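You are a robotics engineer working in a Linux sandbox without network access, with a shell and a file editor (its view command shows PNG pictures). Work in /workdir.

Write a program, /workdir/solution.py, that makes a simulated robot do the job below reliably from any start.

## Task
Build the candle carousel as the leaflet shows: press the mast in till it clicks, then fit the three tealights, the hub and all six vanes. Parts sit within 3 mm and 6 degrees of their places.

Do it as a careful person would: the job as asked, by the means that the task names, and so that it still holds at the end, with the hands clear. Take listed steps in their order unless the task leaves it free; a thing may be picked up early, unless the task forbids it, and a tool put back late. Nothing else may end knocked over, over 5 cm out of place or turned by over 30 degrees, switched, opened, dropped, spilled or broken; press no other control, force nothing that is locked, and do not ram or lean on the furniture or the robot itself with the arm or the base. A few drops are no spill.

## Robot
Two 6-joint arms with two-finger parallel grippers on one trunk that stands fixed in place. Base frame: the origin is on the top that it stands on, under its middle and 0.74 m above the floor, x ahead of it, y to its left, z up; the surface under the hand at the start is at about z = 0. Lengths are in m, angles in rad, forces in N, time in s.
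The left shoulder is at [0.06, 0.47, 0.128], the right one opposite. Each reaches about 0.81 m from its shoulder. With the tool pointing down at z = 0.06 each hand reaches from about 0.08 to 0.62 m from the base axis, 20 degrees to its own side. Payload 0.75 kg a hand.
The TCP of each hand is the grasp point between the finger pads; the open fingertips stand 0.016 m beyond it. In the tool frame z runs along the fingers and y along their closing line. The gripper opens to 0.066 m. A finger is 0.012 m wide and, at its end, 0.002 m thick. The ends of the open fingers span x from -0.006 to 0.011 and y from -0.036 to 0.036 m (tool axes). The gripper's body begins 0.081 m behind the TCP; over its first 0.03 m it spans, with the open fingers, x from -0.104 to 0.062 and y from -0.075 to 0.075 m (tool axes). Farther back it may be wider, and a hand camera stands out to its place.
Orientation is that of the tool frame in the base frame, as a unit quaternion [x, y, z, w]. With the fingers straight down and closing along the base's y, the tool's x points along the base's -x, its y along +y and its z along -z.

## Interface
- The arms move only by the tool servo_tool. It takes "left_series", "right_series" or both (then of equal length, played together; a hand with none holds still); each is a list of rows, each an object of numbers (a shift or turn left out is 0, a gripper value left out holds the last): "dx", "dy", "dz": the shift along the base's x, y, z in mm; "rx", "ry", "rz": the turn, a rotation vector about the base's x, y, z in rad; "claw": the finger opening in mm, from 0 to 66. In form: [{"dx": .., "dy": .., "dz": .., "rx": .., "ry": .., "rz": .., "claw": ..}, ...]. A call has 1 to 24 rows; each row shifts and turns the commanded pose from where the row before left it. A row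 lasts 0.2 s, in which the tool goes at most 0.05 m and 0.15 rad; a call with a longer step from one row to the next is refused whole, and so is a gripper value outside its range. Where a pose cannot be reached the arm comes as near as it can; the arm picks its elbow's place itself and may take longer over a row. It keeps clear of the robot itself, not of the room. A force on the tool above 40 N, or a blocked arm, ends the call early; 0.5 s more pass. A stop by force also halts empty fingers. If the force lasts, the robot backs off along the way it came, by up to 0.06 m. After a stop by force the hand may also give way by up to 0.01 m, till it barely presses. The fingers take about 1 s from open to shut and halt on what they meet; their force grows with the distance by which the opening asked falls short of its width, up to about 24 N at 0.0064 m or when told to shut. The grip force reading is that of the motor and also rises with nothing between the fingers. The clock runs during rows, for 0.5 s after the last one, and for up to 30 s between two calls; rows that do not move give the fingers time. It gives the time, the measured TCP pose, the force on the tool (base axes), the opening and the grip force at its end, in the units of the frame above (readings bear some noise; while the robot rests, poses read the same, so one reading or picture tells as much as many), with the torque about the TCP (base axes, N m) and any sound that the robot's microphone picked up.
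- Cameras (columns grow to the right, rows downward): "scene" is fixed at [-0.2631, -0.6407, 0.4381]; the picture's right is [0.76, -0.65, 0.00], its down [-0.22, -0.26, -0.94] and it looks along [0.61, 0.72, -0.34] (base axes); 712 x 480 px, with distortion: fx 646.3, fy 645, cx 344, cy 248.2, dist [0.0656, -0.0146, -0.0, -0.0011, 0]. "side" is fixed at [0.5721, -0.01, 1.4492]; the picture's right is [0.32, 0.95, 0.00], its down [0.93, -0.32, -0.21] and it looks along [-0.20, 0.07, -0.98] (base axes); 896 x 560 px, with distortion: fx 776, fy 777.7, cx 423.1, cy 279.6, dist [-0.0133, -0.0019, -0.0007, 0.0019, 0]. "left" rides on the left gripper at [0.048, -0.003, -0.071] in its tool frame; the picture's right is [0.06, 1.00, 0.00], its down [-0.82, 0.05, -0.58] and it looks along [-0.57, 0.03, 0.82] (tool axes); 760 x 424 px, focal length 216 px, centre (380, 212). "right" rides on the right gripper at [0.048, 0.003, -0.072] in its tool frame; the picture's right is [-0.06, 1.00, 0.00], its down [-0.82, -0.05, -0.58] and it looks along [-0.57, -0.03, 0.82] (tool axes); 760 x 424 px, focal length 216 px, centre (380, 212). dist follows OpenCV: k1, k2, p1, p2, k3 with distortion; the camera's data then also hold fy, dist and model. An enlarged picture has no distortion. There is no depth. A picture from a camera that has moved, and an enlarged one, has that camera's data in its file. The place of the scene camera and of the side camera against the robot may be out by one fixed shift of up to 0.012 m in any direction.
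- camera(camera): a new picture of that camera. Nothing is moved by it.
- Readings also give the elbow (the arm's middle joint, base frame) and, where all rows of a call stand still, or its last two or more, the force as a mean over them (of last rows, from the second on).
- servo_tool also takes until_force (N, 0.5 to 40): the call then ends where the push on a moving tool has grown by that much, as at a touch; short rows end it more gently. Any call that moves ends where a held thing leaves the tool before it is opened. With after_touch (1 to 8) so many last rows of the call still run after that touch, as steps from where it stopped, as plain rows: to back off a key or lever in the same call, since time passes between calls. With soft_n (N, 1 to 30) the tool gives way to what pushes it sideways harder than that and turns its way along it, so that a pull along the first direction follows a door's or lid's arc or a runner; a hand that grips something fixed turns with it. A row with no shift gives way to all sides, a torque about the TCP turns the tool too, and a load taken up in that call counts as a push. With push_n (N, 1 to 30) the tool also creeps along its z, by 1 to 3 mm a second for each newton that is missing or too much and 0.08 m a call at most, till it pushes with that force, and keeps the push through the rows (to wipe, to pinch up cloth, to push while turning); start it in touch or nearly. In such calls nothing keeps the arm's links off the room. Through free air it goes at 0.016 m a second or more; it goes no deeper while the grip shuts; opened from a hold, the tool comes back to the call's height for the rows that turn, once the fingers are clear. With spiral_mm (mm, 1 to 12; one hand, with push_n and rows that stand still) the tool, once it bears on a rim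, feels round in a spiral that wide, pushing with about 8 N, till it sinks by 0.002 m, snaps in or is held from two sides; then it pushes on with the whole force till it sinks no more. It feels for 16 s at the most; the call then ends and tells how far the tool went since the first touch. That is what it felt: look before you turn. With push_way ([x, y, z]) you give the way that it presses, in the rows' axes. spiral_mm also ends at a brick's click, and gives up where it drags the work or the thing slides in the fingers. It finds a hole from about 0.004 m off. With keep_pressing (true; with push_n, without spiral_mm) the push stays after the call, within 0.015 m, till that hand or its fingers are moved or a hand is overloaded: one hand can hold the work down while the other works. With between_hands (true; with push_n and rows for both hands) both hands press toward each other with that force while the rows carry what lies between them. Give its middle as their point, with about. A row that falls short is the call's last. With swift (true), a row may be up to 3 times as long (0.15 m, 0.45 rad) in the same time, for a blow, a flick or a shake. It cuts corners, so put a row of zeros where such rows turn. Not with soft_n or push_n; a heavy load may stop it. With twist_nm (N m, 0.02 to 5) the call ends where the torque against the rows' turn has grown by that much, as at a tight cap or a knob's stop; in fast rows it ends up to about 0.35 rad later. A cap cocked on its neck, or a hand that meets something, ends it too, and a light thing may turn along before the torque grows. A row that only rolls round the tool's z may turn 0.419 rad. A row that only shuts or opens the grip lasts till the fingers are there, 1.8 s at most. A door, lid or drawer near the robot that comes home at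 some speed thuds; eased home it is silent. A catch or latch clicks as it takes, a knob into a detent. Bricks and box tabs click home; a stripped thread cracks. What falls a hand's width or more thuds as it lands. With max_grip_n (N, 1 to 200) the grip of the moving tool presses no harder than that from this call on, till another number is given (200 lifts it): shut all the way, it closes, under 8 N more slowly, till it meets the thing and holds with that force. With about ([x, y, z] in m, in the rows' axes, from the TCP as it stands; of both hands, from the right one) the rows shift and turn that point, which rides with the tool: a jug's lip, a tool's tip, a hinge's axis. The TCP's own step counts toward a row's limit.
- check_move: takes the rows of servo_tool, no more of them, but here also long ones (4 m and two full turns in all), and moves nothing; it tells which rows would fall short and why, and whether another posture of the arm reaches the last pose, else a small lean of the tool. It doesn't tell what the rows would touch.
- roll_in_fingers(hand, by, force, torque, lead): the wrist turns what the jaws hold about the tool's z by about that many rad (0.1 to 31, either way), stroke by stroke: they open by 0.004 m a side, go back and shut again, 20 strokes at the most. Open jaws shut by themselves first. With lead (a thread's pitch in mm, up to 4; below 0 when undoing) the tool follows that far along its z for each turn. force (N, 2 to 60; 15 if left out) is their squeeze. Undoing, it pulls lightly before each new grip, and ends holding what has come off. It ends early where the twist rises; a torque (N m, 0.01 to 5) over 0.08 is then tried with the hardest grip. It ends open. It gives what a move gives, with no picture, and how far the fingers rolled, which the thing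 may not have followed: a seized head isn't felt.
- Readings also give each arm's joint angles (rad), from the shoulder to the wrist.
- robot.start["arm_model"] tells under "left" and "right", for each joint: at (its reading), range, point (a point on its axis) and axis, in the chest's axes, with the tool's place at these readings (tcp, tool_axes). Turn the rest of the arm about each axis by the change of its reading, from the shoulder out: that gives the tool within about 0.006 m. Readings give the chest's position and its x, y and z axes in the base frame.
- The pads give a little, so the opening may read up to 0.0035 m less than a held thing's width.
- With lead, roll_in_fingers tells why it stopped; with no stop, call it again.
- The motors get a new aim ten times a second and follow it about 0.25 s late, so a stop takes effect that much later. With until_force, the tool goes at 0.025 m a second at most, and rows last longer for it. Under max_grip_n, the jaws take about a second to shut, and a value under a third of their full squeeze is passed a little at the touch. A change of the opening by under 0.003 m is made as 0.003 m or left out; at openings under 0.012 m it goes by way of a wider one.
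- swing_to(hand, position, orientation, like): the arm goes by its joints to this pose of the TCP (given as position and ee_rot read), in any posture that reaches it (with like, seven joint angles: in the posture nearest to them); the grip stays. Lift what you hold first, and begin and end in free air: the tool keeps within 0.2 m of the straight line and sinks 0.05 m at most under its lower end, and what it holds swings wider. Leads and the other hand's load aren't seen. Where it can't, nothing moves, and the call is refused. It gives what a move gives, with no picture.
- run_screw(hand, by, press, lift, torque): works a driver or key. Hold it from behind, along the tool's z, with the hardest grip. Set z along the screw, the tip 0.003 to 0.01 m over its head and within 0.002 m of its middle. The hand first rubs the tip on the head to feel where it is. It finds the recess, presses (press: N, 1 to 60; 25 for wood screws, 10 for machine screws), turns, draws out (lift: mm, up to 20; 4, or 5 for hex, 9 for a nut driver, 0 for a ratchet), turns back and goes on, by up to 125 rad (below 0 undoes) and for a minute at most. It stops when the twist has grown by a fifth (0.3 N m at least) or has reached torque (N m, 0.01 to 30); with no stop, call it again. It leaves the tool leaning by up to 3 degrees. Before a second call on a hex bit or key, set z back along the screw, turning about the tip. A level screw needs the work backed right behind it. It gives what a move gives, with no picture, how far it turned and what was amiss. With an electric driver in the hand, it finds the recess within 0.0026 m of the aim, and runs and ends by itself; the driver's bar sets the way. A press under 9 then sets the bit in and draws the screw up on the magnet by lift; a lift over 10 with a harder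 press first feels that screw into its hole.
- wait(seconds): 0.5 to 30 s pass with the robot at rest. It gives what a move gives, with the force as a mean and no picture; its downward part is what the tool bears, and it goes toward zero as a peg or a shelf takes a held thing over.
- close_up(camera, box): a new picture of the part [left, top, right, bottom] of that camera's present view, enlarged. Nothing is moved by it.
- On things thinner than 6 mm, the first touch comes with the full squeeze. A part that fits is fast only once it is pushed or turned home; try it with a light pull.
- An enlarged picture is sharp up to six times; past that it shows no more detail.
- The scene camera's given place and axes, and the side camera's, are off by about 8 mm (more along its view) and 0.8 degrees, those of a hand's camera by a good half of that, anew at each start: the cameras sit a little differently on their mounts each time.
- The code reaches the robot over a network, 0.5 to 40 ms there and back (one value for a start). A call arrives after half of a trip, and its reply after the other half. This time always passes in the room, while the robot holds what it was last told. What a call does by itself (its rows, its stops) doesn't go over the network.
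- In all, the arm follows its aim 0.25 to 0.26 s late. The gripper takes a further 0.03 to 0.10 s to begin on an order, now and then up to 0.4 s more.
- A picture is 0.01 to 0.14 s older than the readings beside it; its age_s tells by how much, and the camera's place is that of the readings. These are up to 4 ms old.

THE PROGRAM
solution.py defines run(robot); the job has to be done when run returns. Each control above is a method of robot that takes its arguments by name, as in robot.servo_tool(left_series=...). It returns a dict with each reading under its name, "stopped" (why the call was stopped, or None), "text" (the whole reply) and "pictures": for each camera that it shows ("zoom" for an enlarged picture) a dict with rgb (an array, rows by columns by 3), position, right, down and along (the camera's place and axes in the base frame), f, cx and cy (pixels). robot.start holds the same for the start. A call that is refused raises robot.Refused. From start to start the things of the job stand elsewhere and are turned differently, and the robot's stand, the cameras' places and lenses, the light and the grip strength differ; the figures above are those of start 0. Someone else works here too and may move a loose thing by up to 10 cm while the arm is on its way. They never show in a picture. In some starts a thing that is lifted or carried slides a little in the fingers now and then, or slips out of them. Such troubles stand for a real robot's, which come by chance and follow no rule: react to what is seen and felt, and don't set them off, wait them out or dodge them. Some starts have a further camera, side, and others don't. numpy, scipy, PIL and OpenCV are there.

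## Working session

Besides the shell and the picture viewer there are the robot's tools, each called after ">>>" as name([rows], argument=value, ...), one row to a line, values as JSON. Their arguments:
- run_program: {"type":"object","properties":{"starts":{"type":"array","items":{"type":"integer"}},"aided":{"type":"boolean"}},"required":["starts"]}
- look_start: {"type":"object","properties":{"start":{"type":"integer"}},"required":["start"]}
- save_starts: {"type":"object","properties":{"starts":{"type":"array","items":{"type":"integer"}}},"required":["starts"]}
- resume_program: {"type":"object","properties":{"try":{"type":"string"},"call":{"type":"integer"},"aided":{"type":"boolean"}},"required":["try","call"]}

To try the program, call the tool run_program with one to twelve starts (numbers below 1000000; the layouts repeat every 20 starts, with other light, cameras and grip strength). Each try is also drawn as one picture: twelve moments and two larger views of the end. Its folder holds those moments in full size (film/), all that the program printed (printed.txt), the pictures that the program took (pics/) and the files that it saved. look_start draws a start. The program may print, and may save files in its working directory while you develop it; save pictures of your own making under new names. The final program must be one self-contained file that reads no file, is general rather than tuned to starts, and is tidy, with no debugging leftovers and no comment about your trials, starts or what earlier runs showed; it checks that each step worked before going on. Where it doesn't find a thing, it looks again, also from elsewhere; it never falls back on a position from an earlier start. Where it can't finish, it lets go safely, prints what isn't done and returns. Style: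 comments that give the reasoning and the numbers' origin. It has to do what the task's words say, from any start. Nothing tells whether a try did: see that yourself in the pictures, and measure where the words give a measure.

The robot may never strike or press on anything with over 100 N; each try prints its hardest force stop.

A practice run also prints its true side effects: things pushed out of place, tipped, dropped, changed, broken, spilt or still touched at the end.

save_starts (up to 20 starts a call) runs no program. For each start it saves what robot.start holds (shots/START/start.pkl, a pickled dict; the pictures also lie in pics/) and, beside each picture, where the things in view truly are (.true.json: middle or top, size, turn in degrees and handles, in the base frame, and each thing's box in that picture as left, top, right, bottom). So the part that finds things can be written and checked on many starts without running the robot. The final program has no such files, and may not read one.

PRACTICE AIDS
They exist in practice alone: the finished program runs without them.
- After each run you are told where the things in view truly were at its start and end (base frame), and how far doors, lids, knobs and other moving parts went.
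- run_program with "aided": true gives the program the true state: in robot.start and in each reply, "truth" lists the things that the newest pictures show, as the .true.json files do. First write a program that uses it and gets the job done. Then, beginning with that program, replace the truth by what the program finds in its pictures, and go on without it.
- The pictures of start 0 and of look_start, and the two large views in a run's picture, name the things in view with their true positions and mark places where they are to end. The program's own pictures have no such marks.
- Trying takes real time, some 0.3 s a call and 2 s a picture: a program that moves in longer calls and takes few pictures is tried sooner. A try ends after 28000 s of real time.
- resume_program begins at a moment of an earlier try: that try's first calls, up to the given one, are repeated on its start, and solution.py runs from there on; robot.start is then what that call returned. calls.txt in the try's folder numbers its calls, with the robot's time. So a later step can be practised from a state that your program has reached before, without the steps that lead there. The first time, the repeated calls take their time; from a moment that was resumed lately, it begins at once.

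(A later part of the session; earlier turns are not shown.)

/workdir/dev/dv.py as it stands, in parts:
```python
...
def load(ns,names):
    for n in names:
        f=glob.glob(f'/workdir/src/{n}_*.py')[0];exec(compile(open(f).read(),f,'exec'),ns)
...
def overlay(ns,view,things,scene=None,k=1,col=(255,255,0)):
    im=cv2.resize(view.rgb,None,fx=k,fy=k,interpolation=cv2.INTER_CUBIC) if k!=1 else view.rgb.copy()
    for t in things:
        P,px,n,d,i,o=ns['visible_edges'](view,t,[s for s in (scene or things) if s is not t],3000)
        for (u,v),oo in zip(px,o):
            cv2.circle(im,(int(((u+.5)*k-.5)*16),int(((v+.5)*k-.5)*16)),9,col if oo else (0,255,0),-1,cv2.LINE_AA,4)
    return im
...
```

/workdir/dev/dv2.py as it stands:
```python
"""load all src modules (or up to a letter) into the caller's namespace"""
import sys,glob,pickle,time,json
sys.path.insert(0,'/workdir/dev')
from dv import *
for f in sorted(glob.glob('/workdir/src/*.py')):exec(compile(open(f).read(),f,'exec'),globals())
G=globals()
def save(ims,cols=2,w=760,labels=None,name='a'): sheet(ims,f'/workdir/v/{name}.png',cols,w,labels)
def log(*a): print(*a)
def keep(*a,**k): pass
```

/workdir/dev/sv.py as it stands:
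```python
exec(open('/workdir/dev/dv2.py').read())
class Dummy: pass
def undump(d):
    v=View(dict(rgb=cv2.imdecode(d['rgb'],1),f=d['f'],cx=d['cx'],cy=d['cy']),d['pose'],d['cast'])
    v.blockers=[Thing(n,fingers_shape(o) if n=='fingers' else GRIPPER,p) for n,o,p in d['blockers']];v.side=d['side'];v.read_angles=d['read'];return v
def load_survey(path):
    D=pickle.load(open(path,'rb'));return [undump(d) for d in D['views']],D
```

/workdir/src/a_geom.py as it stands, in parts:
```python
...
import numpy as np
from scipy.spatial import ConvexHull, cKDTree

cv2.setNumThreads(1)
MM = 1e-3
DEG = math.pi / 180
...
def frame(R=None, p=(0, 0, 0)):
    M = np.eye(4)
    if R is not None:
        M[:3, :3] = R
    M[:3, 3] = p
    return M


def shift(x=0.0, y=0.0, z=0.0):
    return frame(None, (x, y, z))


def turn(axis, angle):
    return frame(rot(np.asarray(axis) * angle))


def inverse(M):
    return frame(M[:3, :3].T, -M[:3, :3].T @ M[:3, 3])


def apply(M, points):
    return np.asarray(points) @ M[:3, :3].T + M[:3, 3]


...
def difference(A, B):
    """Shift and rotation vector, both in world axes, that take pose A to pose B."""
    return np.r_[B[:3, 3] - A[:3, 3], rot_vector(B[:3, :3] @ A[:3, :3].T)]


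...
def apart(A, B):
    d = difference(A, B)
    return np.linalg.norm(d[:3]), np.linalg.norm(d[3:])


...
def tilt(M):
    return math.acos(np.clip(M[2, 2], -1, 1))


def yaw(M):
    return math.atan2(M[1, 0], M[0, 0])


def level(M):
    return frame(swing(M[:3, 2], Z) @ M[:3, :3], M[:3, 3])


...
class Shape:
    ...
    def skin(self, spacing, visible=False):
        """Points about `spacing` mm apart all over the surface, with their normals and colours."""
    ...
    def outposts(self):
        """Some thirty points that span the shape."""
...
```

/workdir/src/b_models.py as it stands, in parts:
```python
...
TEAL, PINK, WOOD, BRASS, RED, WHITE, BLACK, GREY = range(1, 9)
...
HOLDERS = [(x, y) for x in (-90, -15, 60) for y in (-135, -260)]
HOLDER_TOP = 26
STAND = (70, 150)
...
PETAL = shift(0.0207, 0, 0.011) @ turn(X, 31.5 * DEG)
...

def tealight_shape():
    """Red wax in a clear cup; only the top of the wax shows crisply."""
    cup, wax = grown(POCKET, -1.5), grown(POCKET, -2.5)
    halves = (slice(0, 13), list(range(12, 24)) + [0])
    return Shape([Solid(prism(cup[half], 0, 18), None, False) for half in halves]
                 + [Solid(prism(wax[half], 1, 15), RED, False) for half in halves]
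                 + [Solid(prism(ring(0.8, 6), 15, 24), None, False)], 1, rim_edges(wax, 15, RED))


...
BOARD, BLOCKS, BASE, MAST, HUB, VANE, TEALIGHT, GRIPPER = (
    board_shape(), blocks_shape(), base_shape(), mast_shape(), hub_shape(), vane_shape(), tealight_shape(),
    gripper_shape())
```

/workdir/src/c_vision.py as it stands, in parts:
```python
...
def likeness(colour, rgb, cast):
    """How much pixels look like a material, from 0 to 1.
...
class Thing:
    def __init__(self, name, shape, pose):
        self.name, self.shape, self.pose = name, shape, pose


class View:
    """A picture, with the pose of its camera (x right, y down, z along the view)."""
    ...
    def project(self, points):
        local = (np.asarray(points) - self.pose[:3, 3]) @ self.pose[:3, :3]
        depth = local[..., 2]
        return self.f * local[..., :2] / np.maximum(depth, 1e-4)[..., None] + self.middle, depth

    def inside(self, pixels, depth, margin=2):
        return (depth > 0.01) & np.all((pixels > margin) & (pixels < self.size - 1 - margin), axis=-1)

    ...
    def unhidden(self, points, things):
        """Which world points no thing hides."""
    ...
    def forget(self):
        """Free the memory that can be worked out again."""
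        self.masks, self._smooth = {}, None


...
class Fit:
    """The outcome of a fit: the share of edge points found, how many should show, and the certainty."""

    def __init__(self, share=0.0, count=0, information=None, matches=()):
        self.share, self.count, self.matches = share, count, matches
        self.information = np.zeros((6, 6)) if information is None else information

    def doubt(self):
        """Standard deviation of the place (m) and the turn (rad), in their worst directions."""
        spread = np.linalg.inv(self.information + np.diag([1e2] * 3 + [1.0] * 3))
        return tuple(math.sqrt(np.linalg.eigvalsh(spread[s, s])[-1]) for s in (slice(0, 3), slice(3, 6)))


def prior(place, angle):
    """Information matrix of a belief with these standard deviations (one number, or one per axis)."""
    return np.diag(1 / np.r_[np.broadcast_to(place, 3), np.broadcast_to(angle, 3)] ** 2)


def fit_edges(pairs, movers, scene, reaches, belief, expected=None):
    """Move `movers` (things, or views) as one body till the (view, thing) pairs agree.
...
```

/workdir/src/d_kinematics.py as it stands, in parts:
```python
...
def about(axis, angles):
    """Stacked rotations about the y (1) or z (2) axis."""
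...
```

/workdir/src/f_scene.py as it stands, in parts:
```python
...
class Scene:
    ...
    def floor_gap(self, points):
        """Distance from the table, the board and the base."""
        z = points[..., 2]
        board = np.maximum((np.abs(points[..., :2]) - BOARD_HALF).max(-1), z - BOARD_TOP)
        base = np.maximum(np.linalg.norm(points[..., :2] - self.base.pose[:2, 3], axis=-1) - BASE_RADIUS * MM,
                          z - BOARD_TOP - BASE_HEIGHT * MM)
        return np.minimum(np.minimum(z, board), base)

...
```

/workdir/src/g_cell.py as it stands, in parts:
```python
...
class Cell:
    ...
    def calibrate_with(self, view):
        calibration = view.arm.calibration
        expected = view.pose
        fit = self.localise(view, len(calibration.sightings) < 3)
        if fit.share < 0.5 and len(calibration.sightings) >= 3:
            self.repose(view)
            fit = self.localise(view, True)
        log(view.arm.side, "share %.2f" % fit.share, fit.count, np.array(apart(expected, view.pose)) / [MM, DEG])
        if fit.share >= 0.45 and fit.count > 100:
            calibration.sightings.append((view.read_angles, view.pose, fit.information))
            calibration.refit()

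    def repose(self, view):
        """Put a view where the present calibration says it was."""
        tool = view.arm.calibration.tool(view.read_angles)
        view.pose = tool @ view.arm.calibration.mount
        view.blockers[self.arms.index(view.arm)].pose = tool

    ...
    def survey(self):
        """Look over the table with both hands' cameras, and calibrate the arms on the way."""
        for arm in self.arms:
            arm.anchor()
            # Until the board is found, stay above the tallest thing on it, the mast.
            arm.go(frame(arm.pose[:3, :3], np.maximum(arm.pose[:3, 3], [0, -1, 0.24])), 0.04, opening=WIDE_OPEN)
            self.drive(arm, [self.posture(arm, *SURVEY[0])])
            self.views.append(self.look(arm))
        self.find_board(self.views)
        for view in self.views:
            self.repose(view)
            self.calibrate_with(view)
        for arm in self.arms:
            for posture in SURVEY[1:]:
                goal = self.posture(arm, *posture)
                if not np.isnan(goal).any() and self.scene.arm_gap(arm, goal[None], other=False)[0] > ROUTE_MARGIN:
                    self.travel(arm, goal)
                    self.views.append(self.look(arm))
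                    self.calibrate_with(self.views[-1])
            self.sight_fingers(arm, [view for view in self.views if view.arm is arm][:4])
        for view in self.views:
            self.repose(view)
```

```bash
cd /workdir && git init -q . 2>/dev/null; printf 'runs\nshots\nv\npics\nstart0\n__pycache__\n' > .gitignore; git add -A >/dev/null 2>&1; git commit -qm survey 2>&1 | head -2; mv src/g_cell.py src/h_cell.py && cat > src/g_finding.py <<'EOF'
# --------------------------------------------------------------------------
# Finding loose parts, however they lie
# --------------------------------------------------------------------------

def silhouettes(view, things, margin):
    """A mask of where some things show in a view, grown by `margin` pixels."""
    mask = np.zeros(view.size[::-1], np.uint8)
    for thing in things:
        for solid in thing.shape.opaque:
            pixels, depth = view.project(apply(thing.pose, solid.corners))
            if depth.min() > 0.003:
                outline = cv2.convexHull(np.clip(pixels, -2e4, 2e4).round().astype(np.int32))
                cv2.fillConvexPoly(mask, outline, 1)
    return cv2.dilate(mask, np.ones((2 * margin + 1,) * 2, np.uint8)).astype(np.float32)


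class Votes:
    """For each small cube over the table: how much it looks pink, wooden or red from all sides.

    A view votes +1 where it sees the colour and -1 where it sees the bare
    board or table through the cube, so only the parts themselves stay positive.
    """

    CELL = 0.0025
    CHANNEL = {PINK: 0, WOOD: 1, BRASS: 1, GREY: 1, RED: 2}

    def __init__(self, views, scene, known, low=(-0.42, -0.58), high=(0.2, 0.58)):
        self.origin = np.r_[low, -2 * self.CELL]
        nx, ny, nz = self.size = np.ceil((np.r_[high, 0.065] - self.origin) / self.CELL).astype(int)
        self.cubes = np.zeros((nz, ny, nx, 4), np.float32)
        for view in views:
            self.add(view, scene, known)
        self.cubes /= self.cubes[..., 3:] + 0.3     # a cube that few views show stays near 0
        # The fourth channel now takes the distance from what a part can rest on.
        points = np.stack(np.meshgrid(np.arange(nx), np.arange(ny), [0]), -1)[:, :, 0] * self.CELL + self.origin
        blocks = [(np.abs(points[..., :2] - s.centre[:2]) - np.ptp(s.corners, axis=0)[:2] / 2).max(-1)
                  for s in BLOCKS.solids]
        holes = [(np.abs(points[..., :2] - np.array(at) * MM)).max(-1) for at in HOLDERS + [STAND]]
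        blocks = np.maximum(np.min(blocks, axis=0), 6 * MM - np.min(holes, axis=0))
        for layer in self.cubes:
            layer[..., 3] = np.minimum(scene.floor_gap(points), np.maximum(blocks, points[..., 2] - HOLDER_TOP * MM))
            points[..., 2] += self.CELL

    def add(self, view, scene, known):
        rays = view.rays(np.stack(np.meshgrid(*map(np.arange, view.size)), -1))
        # Near, steep views count most. Level ones not at all, which also drops what lies behind the camera.
        weight = np.minimum(0.25 * np.maximum(-rays[..., 2], 0) / view.pose[2, 3], 1) ** 2 * (rays[..., 2] < -0.3)
        weight *= 1 - silhouettes(view, view.blockers, 2)
        unexplained = 1 - silhouettes(view, [scene.blocks] + known, 1)
        bare = np.maximum(view.mask(TEAL), view.mask(WHITE)) * (1 - silhouettes(view, [scene.base], 1))
        votes = [view.mask(colour) * unexplained - bare for colour in (PINK, WOOD, RED)]
        votes[0] += view.mask(PINK) * (1 - unexplained) * (1 - silhouettes(view, known, 1))
        votes = (np.dstack(votes + [np.full_like(bare, 255)]) * weight[..., None] / 255).astype(np.float32)
        lens = np.array([[view.f, 0, view.middle[0]], [0, view.f, view.middle[1]], [0, 0, 1]])
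        to_pixels = lens @ inverse(view.pose)[:3] @ frame(self.CELL * np.eye(3), self.origin)
        for k, layer in enumerate(self.cubes):
            plane = np.c_[to_pixels[:, :2], to_pixels[:, 2:] @ [k, 1]]
            layer += cv2.warpPerspective(votes, plane, layer.shape[1::-1], flags=cv2.INTER_LINEAR | cv2.WARP_INVERSE_MAP)
        view.forget()

    def at(self, points):
        index = np.clip(np.rint((points - self.origin) / self.CELL).astype(int), 0, self.size - 1)
        return self.cubes[index[..., 2], index[..., 1], index[..., 0]]

    def score(self, shape, poses):
        """Mean vote over a shape's skin, less what it sinks into its support or floats above it."""
        points, _, colours = shape.skin(6, True)
        channels = np.array([self.CHANNEL[c] for c in colours])
        shares = 1 / (np.bincount(channels)[channels] * len(set(channels)))
        cubes = self.at(points @ np.swapaxes(poses[:, :3, :3], 1, 2) + poses[:, None, :3, 3])
        gap = cubes[..., 3].min(1)
        return cubes[:, np.arange(len(points)), channels] @ shares - 0.04 * np.maximum(np.abs(gap) / MM - 2.5, 0)

    def peaks(self, colour, count):
        """The middles of the strongest patches of a colour."""
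        positive = np.maximum(self.cubes[..., self.CHANNEL[colour]] - 0.15, 0) * (self.cubes[..., 3] > 0)
        plan, found = cv2.GaussianBlur(positive.sum(0), (0, 0), 3), []
        for _ in range(count):
            y, x = np.unravel_index(np.argmax(plan), plan.shape)
            if plan[y, x] < 0.05:
                break
            column = positive[:, max(y - 3, 0):y + 4, max(x - 3, 0):x + 4].sum((1, 2)) + 1e-6
            found.append(np.array([x, y, column @ np.arange(len(column)) / column.sum()]) * self.CELL + self.origin)
            cv2.circle(plan, (int(x), int(y)), 11, 0, -1)
        return found

    def erase(self, thing):
        """Take back the votes that a found thing accounts for."""
        corners = (apply(thing.pose, thing.shape.corners) - self.origin) / self.CELL
        low, high = np.maximum(corners.min(0) - 3, 0).astype(int), np.minimum(corners.max(0) + 4, self.size).astype(int)
        index = np.stack(np.meshgrid(*map(np.arange, low, high)), -1).reshape(-1, 3)
        x, y, z = index[thing.shape.distance(apply(inverse(thing.pose), index * self.CELL + self.origin)) < 3 * MM].T
        self.cubes[z, y, x, :3] = np.minimum(self.cubes[z, y, x, :3], 0)

    def poses(self, shape, middle, peak):
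        """The best few, distinct poses of a shape whose coloured `middle` is near a peak."""
        rng = np.random.default_rng(0)
        count = 3000
        # Half the guesses lie any way at all, the others about level.
        any_way = np.arange(count)[:, None] % 2
        lean = rng.normal(size=(count, 3)) * [0.15, 0.15, 0] + any_way * rng.uniform(-math.pi, math.pi, (count, 3)) * X
        spin = rng.uniform(-math.pi, math.pi, (2, count))
        R = about(2, spin[0]) @ Rotation.from_rotvec(lean).as_matrix() @ about(2, spin[1] * (shape is not VANE))
        places = peak + rng.normal(size=(count, 3)) * 4 * MM

        def scored(R, places):
            poses = np.tile(np.eye(4), (len(R), 1, 1))
            poses[:, :3, :3], poses[:, :3, 3] = R, places - R @ middle
            return poses, self.score(shape, poses)

        best = np.argsort(-scored(R, places)[1])[:40]
        for size, families in zip(np.geomspace(1, 0.15, 10), (40, 40, 30, 30, 20, 20, 14, 14, 14, 14)):
            best = np.repeat(best[:families], 24)
            steps = rng.normal(size=(len(best), 6)) * size * (np.arange(len(best)) % 24 > 0)[:, None]
            R = Rotation.from_rotvec(0.13 * steps[:, 3:]).as_matrix() @ R[best]
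            places = places[best] + 2.5 * MM * steps[:, :3]
            poses, scores = scored(R, places)
            best = scores.reshape(-1, 24).argmax(1) + 24 * np.arange(families)
            best = best[np.argsort(-scores[best])]
        distinct = []
        for k in best[scores[best] > scores[best[0]] - 0.12]:
            if all(pose_change(shape, poses[k], other)[1] > 15 * DEG for other in distinct):
                distinct.append(poses[k])
        return distinct[:4], scores[best[0]]


def pose_change(shape, a, b):
    """How far a shape's middle moves, and how far it turns, leaving out turns that make no difference."""
    distance = np.linalg.norm(apply(a, shape.centre) - apply(b, shape.centre))
    if shape in (HUB, MAST):
        return distance, math.acos(np.clip(a[:3, 2] @ b[:3, 2], -1, 1))
    return distance, apart(a, b)[1]


def best_views(views, thing, others, count):
    """The views that show most of a thing."""
    points = apply(thing.pose, thing.shape.outposts())

    def worth(view):
        pixels, depth = view.project(points)
        seen = view.inside(pixels, depth)
        return view.unhidden(points[seen], others).sum() * view.f / np.linalg.norm(points[0] - view.pose[:3, 3])

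    worths = np.array([worth(view) for view in views])
    return [views[k] for k in np.argsort(-worths)[:count] if worths[k] > 0.25 * worths.max()]


def find_parts(views, scene, wanted, known, **region):
    """Things of the wanted {name: count} that the views show, beside the known ones."""
    votes, found = Votes(views, scene, known, **region), []
    for name, colour, middle in (("tealight", RED, [0, 0, 0.01]), ("vane", PINK, apply(PETAL, [0.035, 0, 0])),
                                 ("hub", WOOD, [0, 0, 0.012]), ("mast", WOOD, [0, 0, 0.06])):
        shape, middle = SHAPES[name], np.array(middle)
        count = wanted.get(name, 0)
        guesses = [(*votes.poses(shape, middle, peak), peak) for peak in votes.peaks(colour, 2 * count + 2 * bool(count))]
        for poses, score, peak in sorted(guesses, key=lambda guess: -guess[1]):
            if count and votes.score(shape, poses[0][None])[0] < score - 0.05:
                poses, score = votes.poses(shape, middle, peak)
            if not count or score < 0.15:
                continue
            if shape is HUB:    # the votes can't tell where its slots are
                poses = [poses[0] @ turn(Z, k * 15 * DEG) for k in range(4)]
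            others, ranked = scene.fixed + known + found, []
            for pose in poses:
                thing = Thing(name, shape, pose)
                pairs = [(view, thing) for view in best_views(views, thing, others, 5)]
                fit = fit_edges(pairs, [thing], others, (4, 3, 2, 1.5), prior(3 * MM, 0.15))
                ranked.append((fit.agreement + votes.score(shape, thing.pose[None])[0], fit, thing))
            total, fit, thing = max(ranked, key=lambda entry: entry[0])
            log(name, "votes %.2f" % score, "share %.2f" % fit.share, np.array([r[0] for r in ranked]), thing.pose[:3, 3] / MM)
            if fit.share > 0.45:
                thing.information = fit.information
                found.append(thing)
                votes.erase(thing)
                count -= 1
    return found
EOF
python3 - <<'EOF'
p='src/a_geom.py';s=open(p).read()
s=s.replace("from scipy.spatial import ConvexHull, cKDTree\n","from scipy.spatial import ConvexHull, cKDTree\nfrom scipy.spatial.transform import Rotation\n");open(p,'w').write(s)
p='src/b_models.py';s=open(p).read()
s=s.rstrip('\n')+'\nSHAPES = {"mast": MAST, "tealight": TEALIGHT, "hub": HUB, "vane": VANE}\n';open(p,'w').write(s)
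p='src/c_vision.py';s=open(p).read()
s=s.replace('''    """The outcome of a fit: the share of edge points found, how many should show, and the certainty."""

    def __init__(self, share=0.0, count=0, information=None, matches=()):
        self.share, self.count, self.matches = share, count, matches
''','''    """The outcome of a fit: the share of the outline found, how many of its points should show, the certainty."""

    def __init__(self, share=0.0, count=0, information=None, matches=()):
        self.share, self.count, self.matches = share, count, matches
        self.agreement = np.mean(np.concatenate([m["good"] * m["weight"] for m in matches])) if matches else 0.0
''')
s=s.replace('''        self.name, self.shape, self.pose = name, shape, pose
''','''        self.name, self.shape, self.pose = name, shape, pose
        self.information = prior(2 * MM, 2 * DEG)
''')
open(p,'w').write(s)
p='src/h_cell.py';s=open(p).read()
s=s.replace('''        for view in self.views:
            self.repose(view)
        for view in self.views:
            self.repose(view)''','XX')
open(p,'w').write(s)
EOF
cat >> dev/sv.py <<'EOF'
def truth(k):
    T={}
    for f in glob.glob(f'/workdir/shots/{k%20}/pics/*.true.json'):
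        for t in json.load(open(f))['things']:T[(t['name'],tuple(t['centre']))]=t
    T=list(T.values());b=[t for t in T if 'board' in t['name']][0]['centre']
    for t in T:t['w']=np.array(t['centre'])-[b[0],b[1],0]
    return T
def relocalised(path):
    V,D=load_survey(path);cache=path+'.loc';sc=Scene([])
    import os
    if os.path.exists(cache):
        for v,(p,b) in zip(V,pickle.load(open(cache,'rb'))):v.pose=p;v.blockers[0 if v.side=='left' else 1].pose=b
        return V,D
    out=[]
    for v in V:
        tool=v.blockers[0 if v.side=='left' else 1]
        fit_edges([(v,t) for t in sc.fixed],[v,tool],sc.things,(5,3,2,1),prior(.0015,.005));out.append((v.pose,tool.pose))
    pickle.dump(out,open(cache,'wb'));return V,D
BBOX={'vane':np.array([.0405,0,.003]),'hub':np.array([0,0,.017]),'tealight':np.array([0,0,.012]),'mast':np.array([0,0,.075])}
def compare(found,k,verbose=True):
    T=truth(k);out=[]
    for t in T:
        n=[x for x in ('vane','hub','tealight') if x in t['name']]
        if not n:continue
        F=[f for f in found if f.name==n[0]];d=[np.linalg.norm(apply(f.pose,BBOX[f.name])-t['w']) for f in F]
        if not F or min(d)>.02:out.append((n[0],t['w'],None));continue
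        f=F[int(np.argmin(d))];dy=(yaw(f.pose)/DEG-t['yaw']+180)%360-180
        if n[0]=='hub':dy=(dy+30)%60-30
        out.append((n[0],t['w'],np.r_[(apply(f.pose,BBOX[f.name])-t['w'])/MM,dy,tilt(f.pose)/DEG-t['tilt']]))
    return out
EOF
cat > dev/t30.py <<'EOF'
exec(open('/workdir/dev/sv.py').read())
np.set_printoptions(precision=2)
path=sys.argv[1];k=int(path.split('start')[1].split('/')[0])
V,D=relocalised(path);sc=Scene([]);t0=time.time()
F=find_parts(V,sc,dict(vane=6,tealight=3,hub=1),[sc.mast]);print(time.time()-t0)
for r in compare(F,k):print(*r)
EOF
python3 dev/t30.py runs/014_start21/survey.pkl
```

```text
bash: line 89: git: command not found
tealight votes 0.60 share 0.36 [0.77 0.82 0.68 0.78] [-125.95   66.24   25.17]
tealight votes 0.58 share 0.34 [0.75 0.8  0.75 0.75] [-125.53   65.29   24.25]
tealight votes 0.58 share 0.37 [0.7  0.72 0.72 0.65] [-128.75  -20.24   26.93]
tealight votes 0.56 share 0.70 [0.9  0.79 0.93 1.07] [-65.5  119.97  25.38]
tealight votes 0.55 share 0.79 [0.81 0.74 0.7  0.86] [-136.76   -8.42   20.62]
tealight votes 0.17 share 0.59 [0.29 0.41 0.67 0.54] [-120.26  -14.44   29.73]
vane votes 0.65 share 0.87 [1.27 1.27 0.92 0.78] [ 17.94 -95.96  23.55]
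vane votes 0.64 share 0.81 [1.21 1.21 1.21 0.85] [-228.42  -78.14   11.89]
vane votes 0.64 share 0.84 [1.23 1.23 0.9  0.92] [ -17.61 -309.06   19.75]
vane votes 0.62 share 0.71 [1.08 1.08] [-202.57 -328.23    3.9 ]
vane votes 0.31 share 0.33 [0.47 0.47 0.43 0.25] [-226.33  -89.41  -30.42]
vane votes 0.21 share 0.41 [0.45 0.28 0.27 0.21] [  -5.12 -307.63   26.38]
vane votes 0.51 share 0.81 [1.01 0.71 1.03] [ 172.06 -250.71    7.92]
vane votes 0.45 share 0.82 [0.97 0.88 0.97] [ -14.78 -134.31   25.57]
hub votes 0.71 share 0.87 [1.25 1.24 1.47 1.47] [-27.98 330.56   9.94]
7.130405902862549
tealight [-0.07  0.12  0.02] [ -3.15  -0.59  -3.53 -99.89 131.26]
tealight [-0.14  0.07  0.02] None
tealight [-0.13 -0.02  0.02] [  1.4    8.35   2.91  24.92 118.97]
hub [-0.03  0.33  0.03] [ 0.05  0.59  0.94 -0.45  0.15]
vane [-0.18 -0.29  0.01] [ 0.06 -0.89 -1.1  -0.36 -0.09]
vane [-0.02 -0.17  0.03] [ 0.04  0.19 -0.4  -0.24  0.29]
vane [ 0.02 -0.14  0.02] [ 0.08  0.83  0.98 -0.23  0.59]
vane [-0.2  -0.11  0.01] [-0.25  0.88 -1.15  0.21  1.75]
vane [ 0.01 -0.34  0.02] [-0.57 -0.15 -0.27 -0.41 -1.31]
vane [ 0.15 -0.28  0.02] [ 0.44 -0.19 -1.32 -0.23 -2.76]
```

```bash
cd /workdir && cat dev/pm.py | head -100; cat > dev/t31.py <<'EOF'
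exec(open('/workdir/dev/sv.py').read())
D=pickle.load(open('/workdir/runs/004_start4/data.pkl','rb'));print(type(D),len(D))
for i,d in enumerate(D if isinstance(D,list) else D.items()):print(i,{k:(getattr(v,'shape',None) or (list(v)[:8] if isinstance(v,dict) else str(v)[:30])) for k,v in d.items()} if i<2 else d.get('tag',d.get('name')))
P=pickle.load(open('/workdir/v/p4b.pkl','rb'));print(type(P),len(P))
EOF
python3 dev/t31.py | cut -c1-400 | tr '\n' ';'; cat dev/t12.py | head -30
```

```text
from dv import *
G=globals();load(G,'a')
TEAL,PINK,WOOD,BRASS,RED,WHITE,BLACK,GREY=range(1,9)
load(G,'c')
from scipy.spatial import cKDTree
def rounded(x0,x1,y0,y1,r):
    a=np.linspace(0,math.pi/2,4);arc=r*np.c_[np.cos(a),np.sin(a)]
    return np.vstack([turned(arc,k*math.pi/2)+c for k,c in enumerate([(x1-r,y1-r),(x0+r,y1-r),(x0+r,y0+r),(x1-r,y0+r)])])
def face_edges(outline,z,col):
    o=at_height(outline,z)*MM;return [(o[i-1],o[i],Z,unit(-Z+1e-2*np.cross(unit(o[i]-o[i-1]),Z)),False,col,None) for i in range(len(o))]
def capped(o,z0,z1,c): return np.vstack([prism(o,z0,z1-c),at_height(grown(o,-c),z1)])
P=dict(bw=7,b0=-37,b1=11,br=3,bc=.7,bz=27,bx0=-90,bx1=-15,bx2=60,by0=-135,by1=-260,hx=2.8,hy=3.8,hc=1.,sw=15,sr=4,sz=25,sc=.8,
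 baseR=82,basec=.3,holeR=5.3,holec=1.5,pc=1.2,
 v0=-5,v1=33,vw=3.5,vh=16,vc=.4,pgx=3.5,pgy=2.5,pgl=15,pgc=1.,l0=24,lz=9,lp=5,lr=30,ll=62,lw=16,lk=.25,lk2=0,lt=1.,ly=0,
 hR=28,hh=14,hcf=.8,kR=7,kh=29,kR2=6,kh2=32,kR3=4,slr=21,slx=3.8,sly=2.8,slc=1.,
 mR=6,mtop=130,mc=1,nR=1.5,cR=11,cz0=12,cz1=14,cz2=18)
HALF=np.array([(20.3,0),(17.5,4),(13,9),(8.5,13.7),(3.5,18.3),(-1.5,21.5),(-7,22.8),(-12.5,22),(-17,18.7),(-19.6,14),(-19.4,9),(-17,4.3),(-14.3,0)])
for i in range(len(HALF)):P[f'pk{i}']=0.;P[f'te{i}']=0.
P.update(tez=16,teg=-1.5)
def heart(p,key,g=0):
    o=np.vstack([HALF,HALF[-2:0:-1]*[1,-1]]);n=grown(o,1)-o;d=np.array([p[f'{key}{i}'] for i in range(len(HALF))]);d=np.r_[d,d[-2:0:-1]]
    return o+n*(d+g)[:,None]
def mk_board(p):
    S=[Solid(box(-160,160,-400,400,0,9),TEAL,False)];E=face_edges(rectangle(-160,160,-400,400),9,TEAL)
    return Shape(S,5,E)
def mk_blocks(p):
    S=[];E=[]
    for x in(p['bx0'],p['bx1'],p['bx2']):
        for y in(p['by0'],p['by1']):
            S.append(Solid(capped(rounded(-p['bw'],p['bw'],p['b0'],p['b1'],p['br'])+[x,y],9,p['bz'],p['bc']),WOOD))
            E+=hole_edges(rectangle(-p['hx'],p['hx'],-p['hy'],p['hy'])+[x,y],p['bz'],p['hc'],WOOD)
    w=p['sw'];S.append(Solid(capped(rounded(-w,w,-w,w,p['sr'])+[70,150],9,p['sz'],p['sc']),WOOD))
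    return Shape(S,1.5,E)
def mk_base(p):
    E=hole_edges(ring(p['holeR'],20),20,p['holec'],WHITE)
    for k in range(3):E+=hole_edges(turned(heart(p,'pk')+[50,0],math.pi+k*2*math.pi/3),20,p['pc'],WHITE)
    return Shape([Solid(lathe([(p['baseR'],0),(p['baseR'],20)],48),WHITE)],2,E)
def mk_vane(p):
    t=np.arange(28)*2*math.pi/28
    o=np.c_[p['ll']/2*(1-np.cos(t)),p['lw']*np.sin(t)*(1-p['lk']*np.cos(t)+p['lk2']*np.cos(2*t))]
    M=shift(p['l0'],p['ly'],p['lz'])@turn(Y,-p['lp']*DEG)@turn(X,p['lr']*DEG)
    r=rectangle(-p['pgx'],p['pgx'],-p['pgy'],p['pgy'])
    return Shape([Solid(box(p['v0'],p['v1'],-p['vw'],p['vw'],0,p['vh']),WOOD),Solid(np.vstack([prism(r,-p['pgl']+p['pgc'],1),at_height(grown(r,-p['pgc']),-p['pgl'])]),WOOD),Solid(apply(M,prism(o,-p['lt'],p['lt'])),PINK)],1.)
def mk_hub(p):
    E=[]
    for k in range(6):E+=hole_edges(turned(rectangle(p['slr']-p['slx'],p['slr']+p['slx'],-p['sly'],p['sly']),k*math.pi/3),p['hh'],p['slc'],WOOD)
    return Shape([Solid(lathe([(p['hR'],0),(p['hR'],p['hh']-p['hcf']),(p['hR']-p['hcf'],p['hh'])],48),WOOD),Solid(lathe([(p['kR'],5),(p['kR'],p['kh']),(p['kR2'],p['kh2']),(p['kR3'],34)],24),WOOD)],1.,E)
def mk_mast(p):
    return Shape([Solid(lathe([(p['mR'],14),(p['mR'],p['mtop']-p['mc']),(p['mR']-p['mc'],p['mtop'])],24),BRASS),Solid(lathe([(p['cR'],p['cz0']),(p['cR'],p['cz1']),(p['mR'],p['cz2'])],24),BRASS),Solid(lathe([(p['nR'],129),(p['nR'],147),(.3,150)],12),GREY)],1.5)
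def bundle(p,keys,things,mk,groups,pairs,free_things,scene,reach,damp=.3,anchors=None):
    """groups: list of lists of views that move together"""
    ms=[m for m in(match_edges(v,t,[s for s in scene if s is not t],reach*MM) for v,t in pairs) if m]
    gi={id(v):i for i,g in enumerate(groups) for v in g};n=len(keys)+6*len(groups)+6*len(free_things)
    D={}
    for t in things:
        if t.name in D:continue
        D[t.name]={}
        for j,k in enumerate(keys):
            if k not in mk[t.name][1]:continue
            s=mk[t.name][0]({**p,k:p[k]+(.002 if k.startswith('lk') else .0005 if k in('sa','sb','si','so') else .03)});tr=cKDTree(np.c_[s.points,s.normal1*3e-3+s.normal2*3e-3])
            o=t.shape;dd,i=tr.query(np.c_[o.points,o.normal1*3e-3+o.normal2*3e-3]);d=s.points[i]-o.points;d-=s.along[i]*stack_dot(d,s.along[i])[:,None]
            d[np.linalg.norm(d,axis=1)>1.5e-4]=0
            D[t.name][j]=(cKDTree(o.points),d/(.002 if k.startswith('lk') else .0005 if k in('sa','sb','si','so') else .03))
    rows=[];res=[];wt=[];sp=[]
    for m in ms:
        v,t=m['view'],m['thing'];r,Jt=edge_rows(m,t.pose[:3,3]);A=np.zeros((len(r),n))
        for j,(tr,d) in D.get(t.name,{}).items(): A[:,j]=stack_dot(Jt[:,:3],d[tr.query(m['local'])[1]]@t.pose[:3,:3].T)
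        if id(v) in gi:o=len(keys)+6*gi[id(v)];A[:,o:o+6]=-edge_rows(m,v.pose[:3,3])[1]
        if t in free_things:o=len(keys)+6*len(groups)+6*free_things.index(t);A[:,o:o+6]=Jt
        rows.append(A);res.append(r);wt.append(m['weight']/(.35**2+(.05*MM*v.f/m['depth'])**2));sp.append(m['span'])
    A=np.vstack(rows);r=np.concatenate(res);w0=np.concatenate(wt);sp=np.concatenate(sp);x=np.zeros(n)
    lam=np.r_[[damp*(1000 if k.startswith('lk') or k in('sa','sb','si','so') else 10) for k in keys],([1e5]*3+[1e3]*3)*(len(groups)+len(free_things))]
    for nar in(1,.7,.5,.5):
        w=w0*np.clip(1-((r-A@x)/np.maximum(sp*nar,1.2))**2,0,1)**2
        H=A.T@(A*w[:,None])+np.diag(lam);g_=A.T@(w*r)
        for i,(M0,I) in enumerate(anchors or()):
            o=len(keys)+6*i;H[o:o+6,o:o+6]+=I;g_[o:o+6]+=I@difference(groups[i][0].pose,M0)
        x=np.linalg.solve(H,g_)
    for j,k in enumerate(keys):p[k]+=x[j]
    o=len(keys)
    for g in groups:
        M=moved(g[0].pose,x[o:o+6]);o+=6
        for v in g:v.pose=M
    for t in free_things:t.pose=moved(t.pose,x[o:o+6]);o+=6
    cache={}
    for t in things:
        if t.name not in cache:cache[t.name]=mk[t.name][0](p)
        t.shape=cache[t.name]
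    return np.sqrt(np.diag(np.linalg.inv(H)))[:len(keys)]*2.5
KB='bw b0 b1 br bc bz bx0 bx1 bx2 by0 by1 hx hy hc sw sr sz sc'.split()
KBASE='baseR holeR holec pc'.split()+[f'pk{i}' for i in range(len(HALF))]
KV='v0 v1 vw vh pgx pgy pgl pgc l0 lz lp lr ll lw lk lk2 lt ly'.split()
KH='hR hh hcf kR kh kR2 kh2 kR3 slr slx sly slc'.split()
KM='mR mtop mc nR cR cz0 cz1 cz2'.split()
MK={'blocks':(mk_blocks,KB),'base':(mk_base,KBASE),'vane':(mk_vane,KV),'hub':(mk_hub,KH),'mast':(mk_mast,KM)}
def world(bx,by):
    return [Thing('board',mk_board(P),shift(bx,by,0)),Thing('blocks',mk_blocks(P),shift(bx,by,0)),Thing('base',mk_base(P),shift(bx-.01,by,.009))]
def showp(keys,s): print(' '.join(f'{k}={P[k]:.2f}({e:.2f})' for k,e in zip(keys,s)))
<class 'dict'> 3;from t11 import *
import pm
F=dict(tz=16,xa=8.2,xb=-2.2,sa=.2,sb=.38,si=.1,t0=1.4,so=.44,wa=10.5,wb=8.,y0=0.)
def finger(p,sg):
    def yin(z): return p['y0']+(p['tz']-z)*p['si']
    def yout(z): return p['y0']+p['t0']+(p['tz']-z)*p['so']
    def xa(z): return p['xa']+(p['tz']-z)*p['sa']
    def xb(z): return p['xb']-(p['tz']-z)*p['sb']
    def ext(pts): return [[x,sg*y,z] for x,z in pts for y in(yin(z),yout(z))]
    t=p['tz'];e=-32;m=5
    return [Solid(ext([(xa(t),t),(xb(t),t),(xa(m),m),(xb(m),m)]),BLACK),
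      Solid(ext([(xa(m+1),m+1),(xa(m+1)-p['wa'],m+1),(xa(e),e),(xa(e)-p['wa'],e)]),BLACK),
      Solid(ext([(xb(m+1),m+1),(xb(m+1)+p['wb'],m+1),(xb(e),e),(xb(e)+p['wb'],e)]),BLACK)]
def mk_hand(p,op):
    S=[]
    for sg in(1,-1):
        for s in finger(p,sg):
            s2=Solid(s.corners/MM+[0,sg*op/2,0],BLACK)
            s2.edges=[e[:4]+(False,)+e[5:] for e in s2.edges if not(abs(e[0][2]-e[1][2])<1e-6 and e[0][2]<.01)]
            S.append(s2)
    return Shape(S,1.)
if __name__=='__main__':
    KF=list(F);things=[];pairs=[];groups=[];mk={}
    for i in range(17,48,3):
        op=d['pics'][i]['read']['right_opening']*1e3
        nm=f'h{op}';mk[nm]=(lambda p,op=op:mk_hand(p,op),KF)
        t=Thing(nm,mk_hand(F,op),np.eye(4));things.append(t)
        v=toolview(i);pairs.append((v,t));groups.append([v])
    own=[];
    for i in (18,21,24,30,33,36,39,42,48):Traceback (most recent call last):
  File "/workdir/dev/t31.py", line 3, in <module>
    for i,d in enumerate(D if isinstance(D,list) else D.items()):print(i,{k:(getattr(v,'shape',None) or (list(v)[:8] if isinstance(v,dict) else str(v)[:30])) for k,v in d.items()} if i<2 else d.get('tag',d.get('name')))
                                                                                                                                                                         ^^^^^^^
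AttributeError: 'tuple' object has no attribute 'items'
```

```bash
cd /workdir && cat dev/t11.py | head -14; cat > dev/t31.py <<'EOF'
exec(open('/workdir/dev/sv.py').read())
d=pickle.load(open('/workdir/runs/004_start4/data.pkl','rb'));print(list(d))
ims=[];lab=[]
for i,p in enumerate(d['pics']):
    rgb=p['rgb'] if p['rgb'].ndim==3 else cv2.imdecode(p['rgb'],1)
    r=(likeness(RED,rgb.astype(np.float32),(0,0))>.5).mean()
    if r>.01:print(i,p.get('tag'),p['f'],round(r,3));ims.append(rgb);lab.append(str(i))
save(ims[-8:],2,760,lab[-8:])
EOF
python3 dev/t31.py
```

```text
from pm import *
import k1
load(globals(),'d')
MOUNT={'right':frame(rot(np.array([-26.87,-28.55,90.21])*DEG),[.0476,.003,-.0713]),'left':frame(rot(np.array([-28.11,-26.47,83.61])*DEG),[.0476,-.0033,-.0716])}
d=pickle.load(open('runs/006_start3/data.pkl','rb'));cal=pickle.load(open('v/cal6.pkl','rb'))
C={}
for h in SIDE:
    ps=[p for p in d['pics'] if p['cam']==h and p['tag'] in('cal','own')]
    c=C[h]=Calibration(h,MOUNT[h])
    for p,s in zip(ps,cal[h][1]): c.sightings.append((solve(c.nominal_base,campose(p)@inverse(MOUNT[h])),s[1],s[2]))
    c.refit();c.refit()
def truecam(p):
    c=C[p['cam']];return c.tool(solve(c.nominal_base,campose(p)@inverse(MOUNT[p['cam']])))@c.mount
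def toolview(i):
['log', 'pics', 'start']
23 pocket 1007.2 0.018
27 pocket 944.2 0.024
33 tea 989.7 0.074
35 tea 842.5 0.029
```

View /workdir/v/a.png

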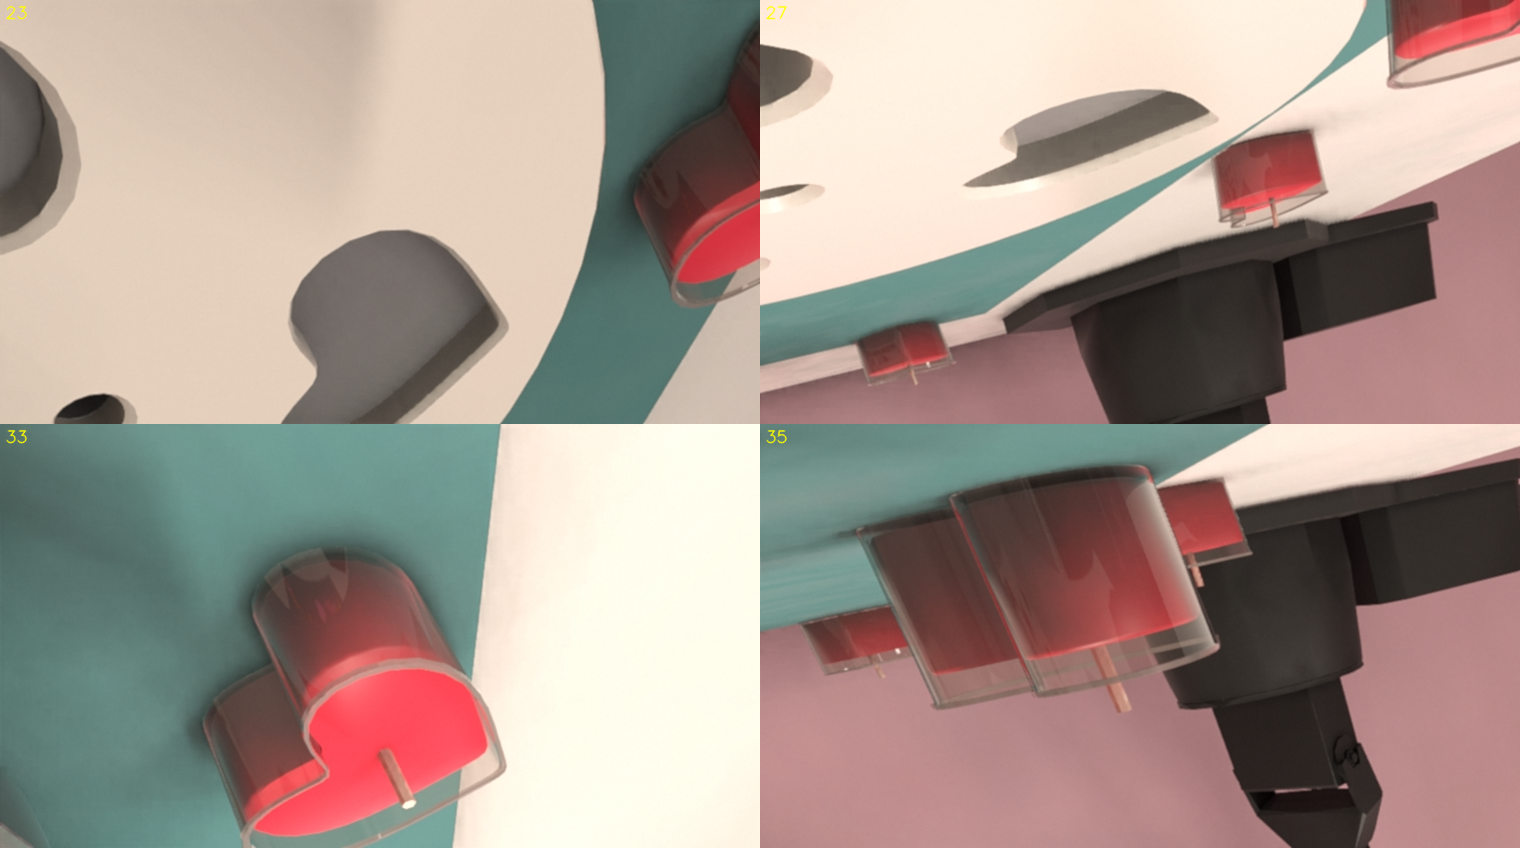

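```bash
cd /workdir && python3 - <<'EOF'
p='src/g_finding.py';s=open(p).read()
s=s.replace('''        return cubes[:, np.arange(len(points)), channels] @ shares - 0.04 * np.maximum(np.abs(gap) / MM - 2.5, 0)
''','''        score = cubes[:, np.arange(len(points)), channels] @ shares - 0.04 * np.maximum(np.abs(gap) / MM - 2.5, 0)
        # Tealights and the hub look much alike any way up, and they stand unless they have fallen.
        return score - 0.2 * (shape in (TEALIGHT, HUB)) * np.minimum(1 - poses[:, 2, 2], 0.5)
''')
s=s.replace('''                poses = [poses[0] @ turn(Z, k * 15 * DEG) for k in range(4)]
''','''                poses = [poses[0] @ turn(Z, k * 15 * DEG) for k in range(4)]
            elif shape is TEALIGHT:     # nor surely which of its three bulges is the point
                poses += [poses[0] @ turn(Z, k * 120 * DEG) for k in (1, 2)]
''')
open(p,'w').write(s)
EOF
cat > dev/t32.py <<'EOF'
exec(open('/workdir/dev/sv.py').read())
np.set_printoptions(precision=1)
def log(*a):pass
import collections;E=collections.defaultdict(list)
for path in sys.argv[1:]:
    k=int(path.split('start')[1].split('/')[0])
    V,D=relocalised(path);sc=Scene([]);t0=time.time()
    F=find_parts(V,sc,dict(vane=6,tealight=3,hub=1),[sc.mast]);print(k,len(F),'%.1f s'%(time.time()-t0))
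    pickle.dump([(f.name,f.pose) for f in F],open(path+'.found','wb'))
    for n,w,e in compare(F,k):
        if e is None or np.abs(e[:3]).max()>2.5 or np.abs(e[3:]).max()>5:print('   ',n,w*1e3,e)
        else:E[n].append(e)
for n in E:print(n,len(E[n]),np.mean(E[n],0),np.std(E[n],0))
EOF
python3 dev/t32.py runs/014_start{21,25,30,34}/survey.pkl > /tmp/a.txt & python3 dev/t32.py runs/014_start{35,36,37,38}/survey.pkl; wait; cat /tmp/a.txt
```

```text
35 10 8.6 s
    tealight [-136.  260.   21.] [  0.7  -0.6  -0.8 -90.    3.3]
    tealight [-140.   22.   21.] [  1.2  -0.5   1.7 -90.5   9.1]
    tealight [-68. 140.  21.] [  0.9   0.4   2.5 -89.8  10.9]
36 10 8.1 s
    tealight [-153.  -57.   21.] [ -0.6   0.2   1.4 -83.9 108.6]
    tealight [-120.  373.   21.] [  0.7   1.2   4.3 -87.5  19.7]
    tealight [-66. 151.  21.] [  1.9  -0.7   0.7 -93.4   9.4]
    vane [-102. -278.   29.] None
37 10 7.7 s
    tealight [-75. 285.  21.] [ -0.6  -0.3   0.5 -88.7   1.9]
    tealight [-59. 380.  21.] [  0.9  -1.1   1.7 -88.3   5.1]
    tealight [-170.  263.   18.] [ -0.    0.9  -0.1 -89.2   1.2]
38 10 8.0 s
    tealight [-132.  -22.   21.] [ -1.   -0.1   1.6 -90.9   4.8]
    tealight [-94. 166.  21.] [  0.5   0.4   0.3 -90.3   0.9]
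    tealight [-152.  272.   21.] [ -0.4   0.4   0.3 -89.6   4.6]
    vane [-206. -194.   10.] None
hub 4 [ 0.1  0.1  1.2 -0.1  0.4] [0.1 0.2 0.2 0.1 0.2]
vane 22 [-0.1 -0.1 -0.1 -0.  -0.1] [0.4 0.6 0.6 0.4 0.9]
21 10 9.0 s
    tealight [-71. 118.  21.] [  1.2   0.7   0.7 -95.1  10.8]
    tealight [-135.   71.   21.] [   7.2   -1.6    7.4 -106.8   82.6]
    tealight [-131.  -18.   21.] [ -1.1   0.3   2.  -91.4   7.5]
25 10 8.1 s
    tealight [-126.  293.   21.] [ -0.1  -1.1  -0.3 -94.4   0.8]
    tealight [-181.  203.   15.] [  0.1  -0.3  -0.6 -88.    0.7]
    tealight [-68. 364.  21.] [  0.5   0.5  -0.  -95.6   1.3]
    vane [-219. -219.   11.] None
30 10 7.8 s
    tealight [-113.  367.   21.] [ -0.2   0.5   0.4 -90.1   3.1]
    tealight [-211.  -45.   12.] [ -0.1   0.5  -0.5 -90.9   0.9]
    tealight [-170.  306.   18.] [  0.2   0.3   0.7 -93.4   0.7]
    vane [118. 194.  19.] None
34 10 7.6 s
    tealight [-90. 390.  21.] [ -0.6   0.8   1.8 -91.9   7.5]
    tealight [-159.    0.   21.] [  0.    1.1  -0.  -90.7   1.9]
    tealight [-164.  240.   20.] [  0.4   0.3   0.3 -94.2   1.3]
hub 4 [0.2 0.4 1.2 0.  0.4] [0.2 0.2 0.1 0.3 0.2]
vane 22 [-0.  -0.1 -0.3 -0.2 -0.7] [0.4 0.6 0.5 0.3 1.2]
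```

```bash
cd /workdir && cat >> dev/sv.py <<'EOF'
def crops(V,at,things,n=4,half=.07,size=300,scene=None):
    t=Thing('x',VANE,shift(*at)@shift(-.04));out=[]
    for v in best_views(V,t,[],n):
        px,d=v.project(np.array(at));r=half*v.f/d;k=size/(2*r)
        w=View(dict(rgb=cv2.warpAffine(v.rgb,np.array([[k,0,size/2-k*px[0]],[0,k,size/2-k*px[1]]]),(size,size),flags=cv2.INTER_CUBIC),f=v.f*k,cx=size/2+k*(v.middle[0]-px[0])+.5,cy=size/2+k*(v.middle[1]-px[1])+.5),v.pose,v.cast);w.blockers=v.blockers
        out.append(overlay(G,w,things,scene))
    return out+[np.zeros((size,size,3),np.uint8)]*(n-len(out))
EOF
cat > dev/t33.py <<'EOF'
exec(open('/workdir/dev/sv.py').read())
ims=[]
for k,at in ((36,[-102,-278,29]),(38,[-206,-194,10]),(25,[-219,-219,11]),(30,[118,194,19])):
    path=f'/workdir/runs/014_start{k}/survey.pkl';V,D=relocalised(path);sc=Scene([]);print(k)
    F=find_parts(V,sc,dict(vane=6),[sc.mast]);ims+=crops(V,np.array(at)*MM,F,5)
save(ims,5,300)
EOF
python3 dev/t33.py
```

```text
36
vane votes 0.64 share 0.81 [1.165] [ -26.956 -362.274   15.708]
vane votes 0.63 share 0.87 [1.242 1.242 0.872 0.752] [  38.595 -187.649   14.765]
vane votes 0.63 share 0.84 [1.222 1.198] [ 124.911 -308.29    14.097]
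vane votes 0.63 share 0.87 [1.248 1.02 ] [-130.247 -184.557   23.199]
vane votes 0.61 share 0.82 [1.188 1.191 0.633 1.091] [  92.773 -191.008   14.034]
vane votes 0.26 share 0.35 [0.458 0.403 0.376 0.237] [  86.502 -191.231   23.473]
vane votes 0.26 share 0.48 [0.571 0.485 0.36  0.302] [  29.913 -190.959   25.89 ]
38
vane votes 0.68 share 0.89 [1.332 1.333] [ 108.759 -374.788   14.911]
vane votes 0.66 share 0.83 [1.243 1.243 1.242 0.907] [  95.953 -109.39    14.184]
vane votes 0.66 share 0.88 [1.286 1.248 1.196 0.728] [  -9.443 -406.494   12.304]
vane votes 0.66 share 0.90 [1.279 1.277 0.739] [  26.038 -182.942   21.673]
vane votes 0.65 share 0.90 [1.307 1.025 1.271] [-207.294  -98.082    9.143]
vane votes 0.31 share 0.40 [0.469 0.305 0.369 0.45 ] [ 107.368 -375.      20.145]
vane votes 0.31 share 0.87 [0.567 0.414 0.389 0.517] [  -9.422 -406.674   11.989]
25
vane votes 0.63 share 0.87 [1.209 1.212 1.208 0.896] [  41.373 -323.195   18.882]
vane votes 0.58 share 0.81 [1.12  0.968] [-162.088   -1.986   13.475]
vane votes 0.20 share 0.41 [0.444 0.43 ] [-163.052   -0.76     8.445]
vane votes 0.56 share 0.67 [0.985 0.875] [   8.396 -379.479   14.144]
vane votes 0.56 share 0.81 [1.145] [  20.203 -193.243   13.865]
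vane votes 0.55 share 0.77 [1.118 0.791] [ 134.218 -123.747   13.415]
vane votes 0.23 share 0.49 [0.389 0.327 0.297 0.283] [  39.872 -313.731   25.258]
30
vane votes 0.64 share 0.85 [1.166 1.167 0.885] [  46.503 -181.149   20.737]
vane votes 0.62 share 0.83 [1.202] [ -71.082 -337.855   13.723]
vane votes 0.62 share 0.83 [1.213 1.211 0.878 0.696] [  62.049 -363.226   14.626]
vane votes 0.61 share 0.81 [1.138 0.779] [-128.353 -104.227   14.372]
vane votes 0.18 share 0.45 [0.464 0.253 0.323 0.194] [  58.7   -362.465   22.658]
vane votes 0.60 share 0.84 [1.174 1.175 0.71  0.736] [ -38.435 -214.813   20.854]
```

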